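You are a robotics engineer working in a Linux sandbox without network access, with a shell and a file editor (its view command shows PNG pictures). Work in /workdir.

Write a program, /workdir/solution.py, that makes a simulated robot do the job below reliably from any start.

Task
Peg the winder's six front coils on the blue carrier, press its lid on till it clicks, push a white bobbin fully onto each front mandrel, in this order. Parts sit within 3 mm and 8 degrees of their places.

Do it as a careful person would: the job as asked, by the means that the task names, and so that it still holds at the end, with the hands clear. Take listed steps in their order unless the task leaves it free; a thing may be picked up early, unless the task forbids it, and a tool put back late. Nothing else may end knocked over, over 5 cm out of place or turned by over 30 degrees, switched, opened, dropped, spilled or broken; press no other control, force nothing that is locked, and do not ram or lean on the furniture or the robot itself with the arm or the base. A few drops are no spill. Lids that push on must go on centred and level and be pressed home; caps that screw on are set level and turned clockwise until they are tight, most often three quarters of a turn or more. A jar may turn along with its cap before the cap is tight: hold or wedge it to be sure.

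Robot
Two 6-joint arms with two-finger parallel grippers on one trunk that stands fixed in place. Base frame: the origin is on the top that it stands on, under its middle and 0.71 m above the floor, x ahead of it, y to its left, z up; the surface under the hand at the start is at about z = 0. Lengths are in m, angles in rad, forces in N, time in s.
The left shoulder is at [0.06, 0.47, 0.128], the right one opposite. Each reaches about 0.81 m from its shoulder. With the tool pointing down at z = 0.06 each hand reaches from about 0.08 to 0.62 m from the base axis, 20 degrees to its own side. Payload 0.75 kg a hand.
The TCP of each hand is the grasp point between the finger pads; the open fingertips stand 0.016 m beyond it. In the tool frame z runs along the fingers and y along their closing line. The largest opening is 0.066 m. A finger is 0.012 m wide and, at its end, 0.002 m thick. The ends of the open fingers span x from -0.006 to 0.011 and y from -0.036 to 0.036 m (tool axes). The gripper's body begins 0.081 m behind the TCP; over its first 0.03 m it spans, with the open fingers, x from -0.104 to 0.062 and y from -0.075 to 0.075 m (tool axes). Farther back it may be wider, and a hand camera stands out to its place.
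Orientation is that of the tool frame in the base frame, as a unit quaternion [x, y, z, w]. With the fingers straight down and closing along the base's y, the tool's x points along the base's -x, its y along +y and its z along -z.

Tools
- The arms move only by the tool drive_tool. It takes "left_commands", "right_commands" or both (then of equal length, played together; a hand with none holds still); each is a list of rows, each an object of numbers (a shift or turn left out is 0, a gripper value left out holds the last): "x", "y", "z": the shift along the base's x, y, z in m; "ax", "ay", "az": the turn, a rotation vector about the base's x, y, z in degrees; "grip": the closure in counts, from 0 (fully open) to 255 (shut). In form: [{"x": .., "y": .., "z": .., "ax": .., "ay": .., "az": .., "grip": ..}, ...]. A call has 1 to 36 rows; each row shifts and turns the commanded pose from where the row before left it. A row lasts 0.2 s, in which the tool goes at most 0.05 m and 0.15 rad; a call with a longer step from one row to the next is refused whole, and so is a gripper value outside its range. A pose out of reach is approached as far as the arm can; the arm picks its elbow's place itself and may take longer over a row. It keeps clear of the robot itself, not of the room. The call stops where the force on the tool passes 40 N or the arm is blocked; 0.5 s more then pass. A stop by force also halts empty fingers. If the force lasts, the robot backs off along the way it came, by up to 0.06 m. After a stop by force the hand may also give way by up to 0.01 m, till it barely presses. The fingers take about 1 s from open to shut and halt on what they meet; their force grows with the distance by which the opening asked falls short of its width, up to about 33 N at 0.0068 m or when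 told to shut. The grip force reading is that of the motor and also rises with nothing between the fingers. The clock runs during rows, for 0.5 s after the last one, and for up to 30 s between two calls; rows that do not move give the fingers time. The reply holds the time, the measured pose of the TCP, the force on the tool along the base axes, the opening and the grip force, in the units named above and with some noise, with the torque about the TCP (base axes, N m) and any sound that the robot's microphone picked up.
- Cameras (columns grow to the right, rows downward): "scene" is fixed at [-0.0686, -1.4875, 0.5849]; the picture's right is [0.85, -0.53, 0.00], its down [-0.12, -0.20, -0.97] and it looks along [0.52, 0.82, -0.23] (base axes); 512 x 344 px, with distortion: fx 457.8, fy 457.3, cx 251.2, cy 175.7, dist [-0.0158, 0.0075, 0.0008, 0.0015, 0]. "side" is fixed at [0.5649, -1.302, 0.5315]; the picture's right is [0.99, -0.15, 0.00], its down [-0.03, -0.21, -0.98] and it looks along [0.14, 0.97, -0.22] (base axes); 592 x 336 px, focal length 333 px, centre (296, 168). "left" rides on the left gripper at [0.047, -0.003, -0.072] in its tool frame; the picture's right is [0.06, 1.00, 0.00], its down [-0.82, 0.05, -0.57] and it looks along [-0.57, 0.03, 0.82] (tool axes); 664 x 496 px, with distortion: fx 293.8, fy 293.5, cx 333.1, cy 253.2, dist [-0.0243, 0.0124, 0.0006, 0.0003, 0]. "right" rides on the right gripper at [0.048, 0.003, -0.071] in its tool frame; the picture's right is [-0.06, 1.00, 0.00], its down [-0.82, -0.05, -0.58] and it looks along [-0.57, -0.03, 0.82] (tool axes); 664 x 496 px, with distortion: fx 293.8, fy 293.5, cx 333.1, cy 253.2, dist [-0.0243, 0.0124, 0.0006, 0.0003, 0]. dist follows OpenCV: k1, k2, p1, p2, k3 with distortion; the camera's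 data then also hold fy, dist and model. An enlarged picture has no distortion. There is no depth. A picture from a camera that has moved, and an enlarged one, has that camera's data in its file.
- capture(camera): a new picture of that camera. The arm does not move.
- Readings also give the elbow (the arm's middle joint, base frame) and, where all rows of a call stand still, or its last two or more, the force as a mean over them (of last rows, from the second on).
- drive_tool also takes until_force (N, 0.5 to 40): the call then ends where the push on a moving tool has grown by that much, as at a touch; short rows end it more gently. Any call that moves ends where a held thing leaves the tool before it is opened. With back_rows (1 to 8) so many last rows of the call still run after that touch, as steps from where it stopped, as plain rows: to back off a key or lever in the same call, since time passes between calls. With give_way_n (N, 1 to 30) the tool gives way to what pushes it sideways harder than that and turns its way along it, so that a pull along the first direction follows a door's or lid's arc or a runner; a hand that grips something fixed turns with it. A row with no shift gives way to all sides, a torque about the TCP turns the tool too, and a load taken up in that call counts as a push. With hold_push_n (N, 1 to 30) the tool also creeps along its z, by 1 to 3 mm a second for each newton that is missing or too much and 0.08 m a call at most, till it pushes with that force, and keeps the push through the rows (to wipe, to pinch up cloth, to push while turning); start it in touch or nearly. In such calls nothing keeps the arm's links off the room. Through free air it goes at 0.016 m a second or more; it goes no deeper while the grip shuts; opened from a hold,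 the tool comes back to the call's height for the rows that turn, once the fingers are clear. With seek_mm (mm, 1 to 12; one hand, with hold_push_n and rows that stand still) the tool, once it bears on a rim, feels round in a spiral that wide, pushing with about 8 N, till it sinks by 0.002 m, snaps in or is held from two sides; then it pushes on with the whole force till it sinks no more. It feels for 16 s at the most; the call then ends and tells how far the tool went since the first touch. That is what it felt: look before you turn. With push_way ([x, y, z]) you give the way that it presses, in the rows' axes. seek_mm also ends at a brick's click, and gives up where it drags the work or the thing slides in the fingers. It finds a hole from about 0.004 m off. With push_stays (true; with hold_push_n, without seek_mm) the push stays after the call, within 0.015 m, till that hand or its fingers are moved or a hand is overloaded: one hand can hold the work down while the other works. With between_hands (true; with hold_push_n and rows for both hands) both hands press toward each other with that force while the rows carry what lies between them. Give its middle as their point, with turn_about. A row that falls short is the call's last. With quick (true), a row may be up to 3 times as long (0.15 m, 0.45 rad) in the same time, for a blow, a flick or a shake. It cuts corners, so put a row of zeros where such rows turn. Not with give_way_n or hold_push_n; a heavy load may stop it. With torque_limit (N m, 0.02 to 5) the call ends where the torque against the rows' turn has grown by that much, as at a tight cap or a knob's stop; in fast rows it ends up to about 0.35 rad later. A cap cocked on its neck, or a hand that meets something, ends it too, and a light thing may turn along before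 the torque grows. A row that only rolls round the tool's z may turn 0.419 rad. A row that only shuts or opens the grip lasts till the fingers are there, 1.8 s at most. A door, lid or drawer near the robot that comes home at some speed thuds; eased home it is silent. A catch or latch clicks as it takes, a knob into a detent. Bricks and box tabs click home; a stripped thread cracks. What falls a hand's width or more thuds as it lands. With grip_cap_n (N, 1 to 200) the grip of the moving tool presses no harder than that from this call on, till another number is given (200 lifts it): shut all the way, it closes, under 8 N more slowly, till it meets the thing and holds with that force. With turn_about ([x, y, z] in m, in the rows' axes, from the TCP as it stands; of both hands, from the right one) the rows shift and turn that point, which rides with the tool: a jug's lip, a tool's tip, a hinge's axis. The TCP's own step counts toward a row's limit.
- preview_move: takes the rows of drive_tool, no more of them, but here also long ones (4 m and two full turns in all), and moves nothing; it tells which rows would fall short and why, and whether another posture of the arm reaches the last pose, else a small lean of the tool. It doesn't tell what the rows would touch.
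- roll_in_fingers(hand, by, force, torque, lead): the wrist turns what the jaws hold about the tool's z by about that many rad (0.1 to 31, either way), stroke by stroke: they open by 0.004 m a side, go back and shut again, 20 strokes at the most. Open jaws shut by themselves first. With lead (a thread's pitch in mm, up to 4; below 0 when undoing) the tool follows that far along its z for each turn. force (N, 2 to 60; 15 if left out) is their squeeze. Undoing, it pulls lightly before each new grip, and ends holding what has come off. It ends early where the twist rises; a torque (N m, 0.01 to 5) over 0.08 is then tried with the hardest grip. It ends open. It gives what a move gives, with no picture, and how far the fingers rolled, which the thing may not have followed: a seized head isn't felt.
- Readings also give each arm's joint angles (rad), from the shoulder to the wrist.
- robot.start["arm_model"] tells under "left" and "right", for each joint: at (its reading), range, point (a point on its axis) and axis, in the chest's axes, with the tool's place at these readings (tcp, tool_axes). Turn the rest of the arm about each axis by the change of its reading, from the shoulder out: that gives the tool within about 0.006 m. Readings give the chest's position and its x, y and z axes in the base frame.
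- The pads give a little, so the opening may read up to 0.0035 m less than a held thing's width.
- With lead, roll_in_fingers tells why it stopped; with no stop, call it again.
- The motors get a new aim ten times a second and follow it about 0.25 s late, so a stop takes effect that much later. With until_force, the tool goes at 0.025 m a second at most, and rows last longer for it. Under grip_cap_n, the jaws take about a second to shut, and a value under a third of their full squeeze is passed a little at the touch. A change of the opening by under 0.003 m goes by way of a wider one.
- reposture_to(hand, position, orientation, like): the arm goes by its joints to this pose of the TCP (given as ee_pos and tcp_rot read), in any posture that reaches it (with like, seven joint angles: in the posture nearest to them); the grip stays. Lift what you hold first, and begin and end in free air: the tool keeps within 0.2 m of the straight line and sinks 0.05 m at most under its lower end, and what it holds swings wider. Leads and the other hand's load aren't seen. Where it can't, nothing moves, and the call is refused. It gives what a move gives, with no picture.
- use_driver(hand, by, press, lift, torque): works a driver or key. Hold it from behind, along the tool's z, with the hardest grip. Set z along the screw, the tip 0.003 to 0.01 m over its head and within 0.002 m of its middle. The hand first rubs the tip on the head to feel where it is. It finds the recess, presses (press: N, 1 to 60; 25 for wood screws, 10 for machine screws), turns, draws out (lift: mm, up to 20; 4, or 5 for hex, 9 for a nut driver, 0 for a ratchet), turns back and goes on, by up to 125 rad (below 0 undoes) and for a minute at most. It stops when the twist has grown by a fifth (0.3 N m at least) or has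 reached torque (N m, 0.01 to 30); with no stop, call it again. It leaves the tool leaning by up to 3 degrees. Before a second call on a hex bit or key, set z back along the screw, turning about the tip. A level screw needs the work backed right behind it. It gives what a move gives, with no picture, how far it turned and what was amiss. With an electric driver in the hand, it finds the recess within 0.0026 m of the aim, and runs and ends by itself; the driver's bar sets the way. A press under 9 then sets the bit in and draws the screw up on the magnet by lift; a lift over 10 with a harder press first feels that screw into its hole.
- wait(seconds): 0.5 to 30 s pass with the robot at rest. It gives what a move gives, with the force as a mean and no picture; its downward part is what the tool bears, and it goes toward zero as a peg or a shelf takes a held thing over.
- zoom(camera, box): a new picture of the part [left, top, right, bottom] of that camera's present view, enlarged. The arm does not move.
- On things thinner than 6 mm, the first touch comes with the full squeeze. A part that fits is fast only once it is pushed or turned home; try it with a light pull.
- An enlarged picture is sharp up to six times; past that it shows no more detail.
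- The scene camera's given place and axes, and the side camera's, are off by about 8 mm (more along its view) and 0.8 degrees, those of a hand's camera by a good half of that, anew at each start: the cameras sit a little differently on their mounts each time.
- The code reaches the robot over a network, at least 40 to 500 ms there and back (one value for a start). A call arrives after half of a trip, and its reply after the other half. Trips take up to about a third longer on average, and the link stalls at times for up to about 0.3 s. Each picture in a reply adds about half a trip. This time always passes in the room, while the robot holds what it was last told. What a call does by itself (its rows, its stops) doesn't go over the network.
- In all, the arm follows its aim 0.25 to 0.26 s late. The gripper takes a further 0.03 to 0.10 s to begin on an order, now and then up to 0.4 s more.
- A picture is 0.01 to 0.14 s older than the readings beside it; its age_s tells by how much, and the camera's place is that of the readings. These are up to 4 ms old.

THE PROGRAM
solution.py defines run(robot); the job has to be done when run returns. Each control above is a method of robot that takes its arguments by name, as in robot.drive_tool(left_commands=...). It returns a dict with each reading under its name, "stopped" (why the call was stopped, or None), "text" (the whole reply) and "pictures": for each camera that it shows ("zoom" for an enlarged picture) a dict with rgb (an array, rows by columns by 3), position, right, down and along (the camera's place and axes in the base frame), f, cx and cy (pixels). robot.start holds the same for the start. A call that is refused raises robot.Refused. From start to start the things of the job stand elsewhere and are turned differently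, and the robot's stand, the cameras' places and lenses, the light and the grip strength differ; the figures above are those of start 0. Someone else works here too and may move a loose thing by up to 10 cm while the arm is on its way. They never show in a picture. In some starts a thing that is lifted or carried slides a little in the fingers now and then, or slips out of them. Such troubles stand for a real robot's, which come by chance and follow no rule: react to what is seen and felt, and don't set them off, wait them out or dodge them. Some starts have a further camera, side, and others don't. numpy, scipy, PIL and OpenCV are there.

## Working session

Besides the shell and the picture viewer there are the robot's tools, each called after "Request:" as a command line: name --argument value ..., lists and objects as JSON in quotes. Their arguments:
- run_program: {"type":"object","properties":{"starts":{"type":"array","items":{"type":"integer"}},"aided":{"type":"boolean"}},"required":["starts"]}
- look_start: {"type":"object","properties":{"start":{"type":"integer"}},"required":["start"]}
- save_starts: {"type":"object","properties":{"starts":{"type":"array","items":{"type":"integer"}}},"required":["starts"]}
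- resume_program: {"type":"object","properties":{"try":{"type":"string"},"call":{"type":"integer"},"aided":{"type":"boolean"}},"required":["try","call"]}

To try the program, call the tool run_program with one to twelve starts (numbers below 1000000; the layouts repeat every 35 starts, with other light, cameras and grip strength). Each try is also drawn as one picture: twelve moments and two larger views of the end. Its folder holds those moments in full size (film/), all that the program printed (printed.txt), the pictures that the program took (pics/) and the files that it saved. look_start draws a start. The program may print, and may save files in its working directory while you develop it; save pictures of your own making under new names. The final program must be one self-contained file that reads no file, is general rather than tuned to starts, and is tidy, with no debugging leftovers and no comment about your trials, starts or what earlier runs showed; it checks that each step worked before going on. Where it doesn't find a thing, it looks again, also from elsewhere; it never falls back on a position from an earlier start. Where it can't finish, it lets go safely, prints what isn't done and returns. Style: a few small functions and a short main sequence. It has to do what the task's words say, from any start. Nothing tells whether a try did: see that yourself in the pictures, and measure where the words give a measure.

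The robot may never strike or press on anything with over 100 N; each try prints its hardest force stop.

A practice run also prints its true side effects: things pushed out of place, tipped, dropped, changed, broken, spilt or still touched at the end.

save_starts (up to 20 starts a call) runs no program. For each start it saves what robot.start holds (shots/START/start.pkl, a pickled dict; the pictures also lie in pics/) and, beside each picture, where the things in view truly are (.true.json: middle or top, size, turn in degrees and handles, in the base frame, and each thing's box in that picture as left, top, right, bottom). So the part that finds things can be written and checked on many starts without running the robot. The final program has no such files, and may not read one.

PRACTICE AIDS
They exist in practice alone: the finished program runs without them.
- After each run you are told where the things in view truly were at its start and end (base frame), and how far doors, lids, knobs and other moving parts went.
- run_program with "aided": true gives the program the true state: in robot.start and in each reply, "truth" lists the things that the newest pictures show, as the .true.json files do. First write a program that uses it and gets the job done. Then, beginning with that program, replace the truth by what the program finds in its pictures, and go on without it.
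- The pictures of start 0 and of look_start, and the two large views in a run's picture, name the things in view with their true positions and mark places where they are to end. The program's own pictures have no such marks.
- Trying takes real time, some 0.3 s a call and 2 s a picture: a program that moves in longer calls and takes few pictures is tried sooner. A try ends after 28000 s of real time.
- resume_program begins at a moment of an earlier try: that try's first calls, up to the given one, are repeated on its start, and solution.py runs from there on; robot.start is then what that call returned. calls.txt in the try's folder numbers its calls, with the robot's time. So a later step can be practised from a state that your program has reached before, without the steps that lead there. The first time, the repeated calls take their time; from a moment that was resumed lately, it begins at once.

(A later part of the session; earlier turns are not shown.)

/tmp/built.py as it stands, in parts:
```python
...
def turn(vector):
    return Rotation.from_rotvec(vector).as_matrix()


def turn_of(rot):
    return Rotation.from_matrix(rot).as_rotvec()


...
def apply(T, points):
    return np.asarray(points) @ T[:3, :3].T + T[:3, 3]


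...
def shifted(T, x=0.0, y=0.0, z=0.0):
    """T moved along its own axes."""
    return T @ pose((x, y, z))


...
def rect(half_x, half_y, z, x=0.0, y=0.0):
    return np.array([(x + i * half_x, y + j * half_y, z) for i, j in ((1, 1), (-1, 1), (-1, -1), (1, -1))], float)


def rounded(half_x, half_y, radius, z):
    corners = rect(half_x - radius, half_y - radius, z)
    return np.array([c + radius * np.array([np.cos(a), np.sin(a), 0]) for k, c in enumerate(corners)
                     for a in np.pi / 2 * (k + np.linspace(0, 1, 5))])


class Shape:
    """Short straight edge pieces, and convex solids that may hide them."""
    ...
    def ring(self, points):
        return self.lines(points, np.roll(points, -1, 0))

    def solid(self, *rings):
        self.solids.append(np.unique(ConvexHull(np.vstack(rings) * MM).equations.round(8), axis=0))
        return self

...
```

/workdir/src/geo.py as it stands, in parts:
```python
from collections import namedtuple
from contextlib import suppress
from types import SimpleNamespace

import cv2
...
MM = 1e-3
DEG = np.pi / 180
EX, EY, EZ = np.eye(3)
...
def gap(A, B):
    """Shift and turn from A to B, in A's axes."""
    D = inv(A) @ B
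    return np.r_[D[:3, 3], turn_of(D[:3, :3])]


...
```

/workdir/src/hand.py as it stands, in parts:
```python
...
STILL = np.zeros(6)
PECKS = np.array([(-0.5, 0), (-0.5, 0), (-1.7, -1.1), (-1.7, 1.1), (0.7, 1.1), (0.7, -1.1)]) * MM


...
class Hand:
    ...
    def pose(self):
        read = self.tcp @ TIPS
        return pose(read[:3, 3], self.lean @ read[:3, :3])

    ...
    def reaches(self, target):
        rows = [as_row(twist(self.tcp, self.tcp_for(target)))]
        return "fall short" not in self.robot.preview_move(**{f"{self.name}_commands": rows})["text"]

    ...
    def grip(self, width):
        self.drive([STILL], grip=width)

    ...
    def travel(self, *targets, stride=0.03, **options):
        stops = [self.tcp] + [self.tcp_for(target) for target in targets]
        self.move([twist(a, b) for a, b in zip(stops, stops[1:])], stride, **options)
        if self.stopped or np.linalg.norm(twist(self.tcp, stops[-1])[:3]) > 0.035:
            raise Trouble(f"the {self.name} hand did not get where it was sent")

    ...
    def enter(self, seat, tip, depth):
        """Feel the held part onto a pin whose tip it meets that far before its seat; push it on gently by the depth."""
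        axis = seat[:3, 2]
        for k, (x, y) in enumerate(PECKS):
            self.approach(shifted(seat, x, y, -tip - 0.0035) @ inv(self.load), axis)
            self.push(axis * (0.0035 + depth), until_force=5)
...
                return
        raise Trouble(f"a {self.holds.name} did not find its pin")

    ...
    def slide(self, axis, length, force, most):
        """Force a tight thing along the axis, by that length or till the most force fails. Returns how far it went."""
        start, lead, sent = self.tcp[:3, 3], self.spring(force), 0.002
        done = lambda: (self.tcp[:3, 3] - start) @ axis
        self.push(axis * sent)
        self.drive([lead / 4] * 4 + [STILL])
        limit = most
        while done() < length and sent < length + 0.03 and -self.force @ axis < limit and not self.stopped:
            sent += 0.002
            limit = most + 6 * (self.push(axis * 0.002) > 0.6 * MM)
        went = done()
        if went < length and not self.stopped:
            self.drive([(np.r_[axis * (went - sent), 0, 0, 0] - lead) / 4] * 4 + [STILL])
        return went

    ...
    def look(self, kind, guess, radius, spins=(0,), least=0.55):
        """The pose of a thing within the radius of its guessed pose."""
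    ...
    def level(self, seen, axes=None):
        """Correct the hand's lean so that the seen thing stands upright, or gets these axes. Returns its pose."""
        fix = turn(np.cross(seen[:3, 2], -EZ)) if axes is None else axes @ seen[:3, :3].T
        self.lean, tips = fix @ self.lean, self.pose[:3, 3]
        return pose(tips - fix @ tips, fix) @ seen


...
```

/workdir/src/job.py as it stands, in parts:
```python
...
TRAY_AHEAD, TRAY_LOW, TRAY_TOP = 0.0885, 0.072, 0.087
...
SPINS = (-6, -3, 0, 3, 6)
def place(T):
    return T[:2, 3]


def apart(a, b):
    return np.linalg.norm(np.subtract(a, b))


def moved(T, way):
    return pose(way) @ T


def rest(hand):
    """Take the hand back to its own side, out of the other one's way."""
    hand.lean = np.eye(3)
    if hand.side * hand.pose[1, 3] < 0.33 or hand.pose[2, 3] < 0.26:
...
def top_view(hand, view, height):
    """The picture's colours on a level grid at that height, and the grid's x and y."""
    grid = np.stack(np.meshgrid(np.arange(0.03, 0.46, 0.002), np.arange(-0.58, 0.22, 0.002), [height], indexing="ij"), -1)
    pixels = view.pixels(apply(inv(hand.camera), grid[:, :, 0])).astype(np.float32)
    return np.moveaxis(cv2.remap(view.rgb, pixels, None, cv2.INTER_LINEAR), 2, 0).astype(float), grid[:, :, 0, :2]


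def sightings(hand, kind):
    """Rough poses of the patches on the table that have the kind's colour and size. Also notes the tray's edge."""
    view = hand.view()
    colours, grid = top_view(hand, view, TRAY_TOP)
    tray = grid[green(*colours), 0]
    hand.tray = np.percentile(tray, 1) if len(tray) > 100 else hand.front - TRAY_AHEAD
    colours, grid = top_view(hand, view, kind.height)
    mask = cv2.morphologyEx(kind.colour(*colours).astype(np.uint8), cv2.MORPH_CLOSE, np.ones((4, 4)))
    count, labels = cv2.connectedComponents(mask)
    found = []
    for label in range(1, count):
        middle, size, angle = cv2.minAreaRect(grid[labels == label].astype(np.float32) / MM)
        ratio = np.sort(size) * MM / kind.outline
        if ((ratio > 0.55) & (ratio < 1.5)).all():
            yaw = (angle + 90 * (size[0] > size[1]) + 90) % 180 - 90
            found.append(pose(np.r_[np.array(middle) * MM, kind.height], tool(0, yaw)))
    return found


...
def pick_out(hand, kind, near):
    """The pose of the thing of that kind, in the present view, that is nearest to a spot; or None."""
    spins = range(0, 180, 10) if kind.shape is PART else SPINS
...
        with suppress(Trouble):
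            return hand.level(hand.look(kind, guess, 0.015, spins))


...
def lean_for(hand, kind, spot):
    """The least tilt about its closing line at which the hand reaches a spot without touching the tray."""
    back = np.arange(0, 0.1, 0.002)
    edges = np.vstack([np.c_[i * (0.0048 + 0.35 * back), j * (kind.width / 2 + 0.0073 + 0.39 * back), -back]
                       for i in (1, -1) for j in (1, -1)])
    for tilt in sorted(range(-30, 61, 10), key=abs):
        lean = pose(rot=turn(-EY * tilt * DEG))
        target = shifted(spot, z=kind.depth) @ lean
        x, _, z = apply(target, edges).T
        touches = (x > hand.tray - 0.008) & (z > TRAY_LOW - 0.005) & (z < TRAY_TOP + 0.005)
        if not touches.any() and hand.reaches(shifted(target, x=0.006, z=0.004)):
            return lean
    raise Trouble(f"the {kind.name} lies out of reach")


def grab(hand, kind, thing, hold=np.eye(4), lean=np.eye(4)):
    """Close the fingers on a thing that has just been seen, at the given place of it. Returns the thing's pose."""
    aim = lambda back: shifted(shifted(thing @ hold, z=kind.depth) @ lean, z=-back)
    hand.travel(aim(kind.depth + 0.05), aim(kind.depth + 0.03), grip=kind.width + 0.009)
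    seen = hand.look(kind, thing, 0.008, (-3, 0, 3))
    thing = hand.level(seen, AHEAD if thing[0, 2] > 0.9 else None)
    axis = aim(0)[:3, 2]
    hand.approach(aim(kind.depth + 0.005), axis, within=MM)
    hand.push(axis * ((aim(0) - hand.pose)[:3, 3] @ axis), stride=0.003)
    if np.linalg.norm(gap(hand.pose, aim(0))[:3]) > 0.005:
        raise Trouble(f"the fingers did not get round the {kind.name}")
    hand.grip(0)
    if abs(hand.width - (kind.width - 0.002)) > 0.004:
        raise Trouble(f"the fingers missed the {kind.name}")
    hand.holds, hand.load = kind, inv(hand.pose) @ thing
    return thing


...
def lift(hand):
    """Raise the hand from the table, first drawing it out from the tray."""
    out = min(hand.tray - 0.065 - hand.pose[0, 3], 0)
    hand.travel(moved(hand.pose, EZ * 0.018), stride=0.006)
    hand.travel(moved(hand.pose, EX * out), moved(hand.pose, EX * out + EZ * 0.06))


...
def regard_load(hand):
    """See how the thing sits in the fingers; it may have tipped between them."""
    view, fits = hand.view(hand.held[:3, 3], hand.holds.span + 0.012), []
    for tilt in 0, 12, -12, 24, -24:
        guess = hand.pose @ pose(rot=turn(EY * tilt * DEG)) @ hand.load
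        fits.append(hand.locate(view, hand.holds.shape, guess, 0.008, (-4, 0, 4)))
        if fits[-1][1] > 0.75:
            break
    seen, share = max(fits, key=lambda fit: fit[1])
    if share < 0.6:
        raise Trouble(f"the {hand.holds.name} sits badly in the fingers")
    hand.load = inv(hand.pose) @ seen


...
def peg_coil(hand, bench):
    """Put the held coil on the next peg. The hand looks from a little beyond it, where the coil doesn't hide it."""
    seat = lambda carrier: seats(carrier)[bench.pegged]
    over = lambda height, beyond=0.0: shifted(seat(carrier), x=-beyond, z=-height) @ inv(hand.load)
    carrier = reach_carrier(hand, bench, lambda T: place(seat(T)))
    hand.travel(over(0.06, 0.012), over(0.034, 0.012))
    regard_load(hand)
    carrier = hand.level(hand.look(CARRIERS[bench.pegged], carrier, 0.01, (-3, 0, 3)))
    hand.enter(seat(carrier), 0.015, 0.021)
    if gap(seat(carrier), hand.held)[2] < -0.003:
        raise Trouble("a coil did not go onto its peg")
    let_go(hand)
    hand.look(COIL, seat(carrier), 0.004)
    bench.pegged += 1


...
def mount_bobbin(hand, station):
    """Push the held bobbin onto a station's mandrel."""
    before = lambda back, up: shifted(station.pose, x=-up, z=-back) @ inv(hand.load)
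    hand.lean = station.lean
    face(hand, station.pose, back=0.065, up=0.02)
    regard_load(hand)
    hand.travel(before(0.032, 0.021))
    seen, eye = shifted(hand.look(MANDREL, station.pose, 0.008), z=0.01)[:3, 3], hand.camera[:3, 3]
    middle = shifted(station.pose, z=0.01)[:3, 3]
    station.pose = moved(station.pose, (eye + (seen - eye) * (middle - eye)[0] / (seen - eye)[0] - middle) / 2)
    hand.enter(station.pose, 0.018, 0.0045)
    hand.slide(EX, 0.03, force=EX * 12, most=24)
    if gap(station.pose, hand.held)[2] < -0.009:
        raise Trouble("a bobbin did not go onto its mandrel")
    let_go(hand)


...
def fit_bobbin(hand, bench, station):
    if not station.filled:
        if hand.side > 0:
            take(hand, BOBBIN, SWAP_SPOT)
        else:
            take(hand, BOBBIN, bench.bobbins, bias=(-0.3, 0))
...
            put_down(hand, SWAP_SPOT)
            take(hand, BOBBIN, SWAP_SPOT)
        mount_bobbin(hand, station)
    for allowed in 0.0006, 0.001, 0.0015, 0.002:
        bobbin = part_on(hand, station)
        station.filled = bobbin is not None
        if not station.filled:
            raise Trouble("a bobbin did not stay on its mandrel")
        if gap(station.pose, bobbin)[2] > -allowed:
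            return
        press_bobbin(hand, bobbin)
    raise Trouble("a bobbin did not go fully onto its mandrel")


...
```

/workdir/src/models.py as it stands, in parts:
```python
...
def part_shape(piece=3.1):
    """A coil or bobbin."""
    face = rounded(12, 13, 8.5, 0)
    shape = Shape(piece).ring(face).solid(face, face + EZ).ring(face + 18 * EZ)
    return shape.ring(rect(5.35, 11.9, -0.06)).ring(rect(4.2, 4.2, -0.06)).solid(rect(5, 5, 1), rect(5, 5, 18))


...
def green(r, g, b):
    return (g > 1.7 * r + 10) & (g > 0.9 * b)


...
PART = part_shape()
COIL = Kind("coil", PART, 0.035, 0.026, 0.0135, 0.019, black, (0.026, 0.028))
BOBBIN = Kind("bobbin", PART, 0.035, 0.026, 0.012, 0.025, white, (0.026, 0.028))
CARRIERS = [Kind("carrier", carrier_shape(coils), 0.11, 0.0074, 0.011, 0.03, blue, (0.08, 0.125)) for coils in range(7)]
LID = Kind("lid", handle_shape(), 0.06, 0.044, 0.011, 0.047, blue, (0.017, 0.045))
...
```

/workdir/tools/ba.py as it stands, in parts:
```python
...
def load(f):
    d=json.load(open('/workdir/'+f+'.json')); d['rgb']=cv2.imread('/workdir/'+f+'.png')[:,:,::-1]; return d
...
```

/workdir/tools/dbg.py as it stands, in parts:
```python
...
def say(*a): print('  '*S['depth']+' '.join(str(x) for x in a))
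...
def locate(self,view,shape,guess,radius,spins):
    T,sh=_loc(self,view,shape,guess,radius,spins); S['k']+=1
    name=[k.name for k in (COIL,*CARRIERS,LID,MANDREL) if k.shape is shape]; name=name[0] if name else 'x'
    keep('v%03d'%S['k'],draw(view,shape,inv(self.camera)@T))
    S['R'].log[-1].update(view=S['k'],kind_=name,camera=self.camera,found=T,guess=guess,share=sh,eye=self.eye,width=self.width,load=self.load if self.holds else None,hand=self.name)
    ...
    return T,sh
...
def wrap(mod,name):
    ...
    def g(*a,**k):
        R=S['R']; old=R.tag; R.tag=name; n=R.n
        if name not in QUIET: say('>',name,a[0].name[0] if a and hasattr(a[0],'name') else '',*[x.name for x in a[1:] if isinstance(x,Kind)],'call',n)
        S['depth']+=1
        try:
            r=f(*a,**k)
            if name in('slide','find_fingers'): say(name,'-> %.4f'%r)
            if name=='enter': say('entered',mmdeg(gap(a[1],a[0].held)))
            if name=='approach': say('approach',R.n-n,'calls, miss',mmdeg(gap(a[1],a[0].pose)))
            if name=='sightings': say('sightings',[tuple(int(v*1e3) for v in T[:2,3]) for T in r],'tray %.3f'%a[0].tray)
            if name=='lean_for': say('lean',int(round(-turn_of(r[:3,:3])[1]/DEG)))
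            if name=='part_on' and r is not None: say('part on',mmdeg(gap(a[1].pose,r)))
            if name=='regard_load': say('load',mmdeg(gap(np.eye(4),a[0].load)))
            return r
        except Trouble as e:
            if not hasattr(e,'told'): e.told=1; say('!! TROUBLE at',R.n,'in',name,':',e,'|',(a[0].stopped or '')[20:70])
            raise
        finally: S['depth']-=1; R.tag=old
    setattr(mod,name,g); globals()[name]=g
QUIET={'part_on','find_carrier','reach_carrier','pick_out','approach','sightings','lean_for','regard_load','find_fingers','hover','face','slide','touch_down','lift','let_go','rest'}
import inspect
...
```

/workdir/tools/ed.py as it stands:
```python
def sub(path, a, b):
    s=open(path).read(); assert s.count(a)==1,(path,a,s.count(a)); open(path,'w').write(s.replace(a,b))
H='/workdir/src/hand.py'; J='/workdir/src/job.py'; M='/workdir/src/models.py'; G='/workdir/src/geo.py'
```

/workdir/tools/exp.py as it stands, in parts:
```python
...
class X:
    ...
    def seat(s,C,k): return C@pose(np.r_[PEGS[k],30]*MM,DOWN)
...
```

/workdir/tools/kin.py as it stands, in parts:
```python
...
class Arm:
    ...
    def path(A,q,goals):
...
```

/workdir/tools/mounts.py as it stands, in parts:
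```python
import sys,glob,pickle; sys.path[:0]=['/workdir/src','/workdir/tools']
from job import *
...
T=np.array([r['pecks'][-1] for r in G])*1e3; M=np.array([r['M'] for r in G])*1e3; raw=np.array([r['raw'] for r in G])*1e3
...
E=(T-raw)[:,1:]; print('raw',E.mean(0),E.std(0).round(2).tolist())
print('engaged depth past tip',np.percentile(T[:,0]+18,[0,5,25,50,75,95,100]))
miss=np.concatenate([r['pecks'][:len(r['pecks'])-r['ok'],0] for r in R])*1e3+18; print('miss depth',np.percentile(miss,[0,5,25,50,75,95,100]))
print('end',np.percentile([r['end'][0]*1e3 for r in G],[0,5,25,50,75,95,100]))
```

```bash
cd /workdir; python - <<'E'
import sys; sys.path.insert(0,'/workdir/tools')
from ed import *
sub(G,"from contextlib import suppress\n","from contextlib import suppress\nfrom itertools import product\n")
sub(H,"PECKS = np.array([(-0.5, 0), (-0.5, 0), (-1.7, -1.1), (-1.7, 1.1), (0.7, 1.1), (0.7, -1.1)]) * MM\n",
"PECKS = np.array([(0, 0), (0, 0)] + sorted(product((-1, 1, -3, 3), repeat=2), key=np.linalg.norm)) * 1.1 * MM\n")
sub(H,'''        axis = seat[:3, 2]
        for k, (x, y) in enumerate(PECKS):
''','''        axis, enough = seat[:3, 2], 0.4 * depth
        for x, y in PECKS:
''')
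sub(H,'''            if gap(seat, self.held)[2] + tip > depth * (9 - k) / 20:
                return
''','''            went = gap(seat, self.held)[2] + tip
            if went > enough:
                return
            enough = min(enough, went + 0.3 * depth)
''')
sub(H,"        if went < length and not self.stopped:\n","        if not self.stopped:\n")
sub(M,'''    face = rounded(12, 13, 8.5, 0)
    shape = Shape(piece).ring(face).solid(face, face + EZ).ring(face + 18 * EZ)
    return shape.ring(rect(5.35, 11.9, -0.06)).ring(rect(4.2, 4.2, -0.06)).solid(rect(5, 5, 1), rect(5, 5, 18))''',
'''    face = rounded(11.85, 12.85, 8.4, 0)
    shape = Shape(piece).ring(face).solid(face, face + EZ).ring(face + 17.8 * EZ)
    return shape.ring(rect(5.3, 11.75, -0.06)).ring(rect(4.15, 4.15, -0.06)).solid(rect(5, 5, 1), rect(5, 5, 17.8))''')
sub(M,"0.026, 0.0135, 0.019, black","0.026, 0.015, 0.019, black")
sub(M,"0.026, 0.012, 0.025, white","0.026, 0.0135, 0.025, white")
sub(J,'''def sightings(hand, kind):
    """Rough poses of the patches on the table that have the kind's colour and size. Also notes the tray's edge."""
    view = hand.view()
    colours, grid = top_view(hand, view, TRAY_TOP)
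    tray = grid[green(*colours), 0]
    hand.tray = np.percentile(tray, 1) if len(tray) > 100 else hand.front - TRAY_AHEAD
''','''def tray_edge(hand, view):
    """How far ahead the winder's tray begins to overhang the table."""
    colours, grid = top_view(hand, view, TRAY_TOP)
    tray = grid[green(*colours), 0]
    return np.percentile(tray, 1) if len(tray) > 100 else hand.front - TRAY_AHEAD


def sightings(hand, view, kind):
    """Rough poses of the patches on the table that have the kind's colour and size."""
''')
sub(J,'''    spins = range(0, 180, 10) if kind.shape is PART else SPINS
    for guess in sorted(sightings(hand, kind), key=lambda T: apart(place(T), near))[:6]:
        with suppress(Trouble):
            return hand.level(hand.look(kind, guess, 0.015, spins))
''','''    view, spins = hand.view(), range(0, 180, 10) if kind.shape is PART else SPINS
    for guess in sorted(sightings(hand, view, kind), key=lambda T: apart(place(T), near))[:6]:
        with suppress(Trouble):
            thing = hand.level(hand.look(kind, guess, 0.015, spins))
            hand.tray = tray_edge(hand, view)
            return thing
''')
sub(J,'''    for tilt in sorted(range(-30, 61, 10), key=abs):
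        lean = pose(rot=turn(-EY * tilt * DEG))
        target = shifted(spot, z=kind.depth) @ lean
        x, _, z = apply(target, edges).T
        touches = (x > hand.tray - 0.008) & (z > TRAY_LOW - 0.005) & (z < TRAY_TOP + 0.005)
        if not touches.any() and hand.reaches(shifted(target, x=0.006, z=0.004)):
            return lean
''','''    target = lambda tilt: shifted(spot, z=kind.depth) @ tipped(-tilt)

    def room(tilt):
        x, _, z = apply(target(tilt), edges).T
        return (hand.tray - x[(z > TRAY_LOW - 0.02) & (z < TRAY_TOP + 0.005)].max(initial=0)) / MM

    for tilt in sorted(range(-30, 61, 10), key=lambda tilt: abs(tilt) + 5 * max(8 - room(tilt), 0)):
        if room(tilt) > 0 and hand.reaches(shifted(target(tilt), x=0.006, z=0.004)):
            return tipped(-tilt)
''')
sub(J,'''def moved(T, way):
    return pose(way) @ T
''','''def moved(T, way):
    return pose(way) @ T


def tipped(about_y, about_x=0):
    return pose(rot=turn(np.array([about_x, about_y, 0]) * DEG))
''')
sub(J,"seen = hand.look(kind, thing, 0.008, (-3, 0, 3))","seen = hand.look(kind, thing, 0.018, (-4, 0, 4))")
sub(J,'''    hand.grip(0)
    if abs(hand.width''','''    if kind is COIL:
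        thing = hand.look(kind, thing, 0.005)
    hand.grip(0)
    if abs(hand.width''')
sub(J,'''    """Raise the hand from the table, first drawing it out from the tray."""
    out = min(hand.tray - 0.065 - hand.pose[0, 3], 0)
    hand.travel(moved(hand.pose, EZ * 0.018), stride=0.006)
    hand.travel(moved(hand.pose, EX * out), moved(hand.pose, EX * out + EZ * 0.06))
''','''    """Raise the held thing from the table, drawing it out from under the tray."""
    hand.travel(moved(hand.pose, EZ * 0.018), stride=0.006)
    out = moved(hand.pose, EX * min(hand.tray - (0.08 if hand.holds is LID else 0.005) - hand.pose[0, 3], 0))
    hand.travel(out, shifted(out, z=-0.06))
''')
sub(J,'''    for tilt in 0, 12, -12, 24, -24:
        guess = hand.pose @ pose(rot=turn(EY * tilt * DEG)) @ hand.load
        fits.append(hand.locate(view, hand.holds.shape, guess, 0.008, (-4, 0, 4)))
        if fits[-1][1] > 0.75:
''','''    for tilts in (0, 0), (0, 8), (0, -8), (12, 0), (-12, 0), (24, 0), (-24, 0):
        fits.append(hand.locate(view, hand.holds.shape, hand.pose @ tipped(*tilts) @ hand.load, 0.008, (-4, 0, 4)))
        if fits[-1][1] > 0.8:
''')
sub(J,"carrier, 0.01, (-3, 0, 3)))","carrier, 0.01, (-3, 0, 3), least=0.45))")
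sub(J,"(middle - eye)[0] / (seen - eye)[0] - middle) / 2)","(middle - eye)[0] / (seen - eye)[0] - middle) / 3)")
sub(J,'''    hand.enter(station.pose, 0.018, 0.0045)
    hand.slide(EX, 0.03, force=EX * 12, most=24)
''','''    hand.enter(station.pose, 0.017, 0.004)
    hand.slide(EX, 0.005 - gap(station.pose, hand.held)[2], force=EX * 12, most=24)
''')
sub(J,"if abs(turn_of(hand.load[:3, :3])[1]) > 6 * DEG:","if hand.load[2, 2] < np.cos(6 * DEG):")
sub('tools/dbg.py',''' for T in r],'tray %.3f'%a[0].tray)''',''' for T in r])\n            if name=='tray_edge': say('tray %.3f'%r)''')
sub('tools/dbg.py',"QUIET={'part_on',","QUIET={'tray_edge','part_on',")
sub('tools/mounts.py',"T[:,0]+18","T[:,0]+17"); sub('tools/mounts.py',"*1e3+18; print","*1e3+17; print")
E
python -c "
import sys; sys.path.insert(0,'/workdir/tools')
from dbg import *"
python - <<'E'
import glob,json,re,numpy as np
for d in sorted(glob.glob('/workdir/runs/029*')+glob.glob('/workdir/runs/030*')):
    s=int(d.split('start')[1]); T={}
    for f in glob.glob(f'/workdir/shots/{s%35}/pics/*.true.json'):
        for t in json.load(open(f))['things']: T[t['name']]=np.array(t['centre'][:2])*1e3
    txt=open(d+'/log.txt').read(); out=[]
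    for k,n in ('lid','clear carrier lid'),('carrier','blue coil carrier'):
        P=[np.array(m.split()[:2],float) for m in re.findall(rf'look v\d+ {k} sh 0\.[6-9].*at \[(.*)\]',txt)[:2]]
        out+=[int(np.linalg.norm(p-T[n])) for p in P]
    print(s,out,end='; ')
E
```

```text
10 [4, 4, 18, 13]; 11 [5, 1, 8, 4]; 12 [3, 6, 9, 5]; 19 [11, 8, 20, 12]; 31 [16, 11, 3, 85]; 7 [8, 6, 0, 0]; 8 [3, 2, 19, 15]; 9 [11, 6, 10, 4]; 11 [5, 3, 9, 4]; 13 [16, 7, 2, 0]; 14 [11, 7, 2, 2]; 16 [13, 6, 4, 4]; 17 [12, 9, 12, 12]; 18 [3, 5, 2, 4]; 20 [2, 3, 5, 3]; 21 [13, 8, 10, 8]; 22 [22, 14, 9, 6]; 23 [7, 1, 7, 3]; 24 [9, 8, 2, 1]; 34 [10, 9, 9, 3]; 
```

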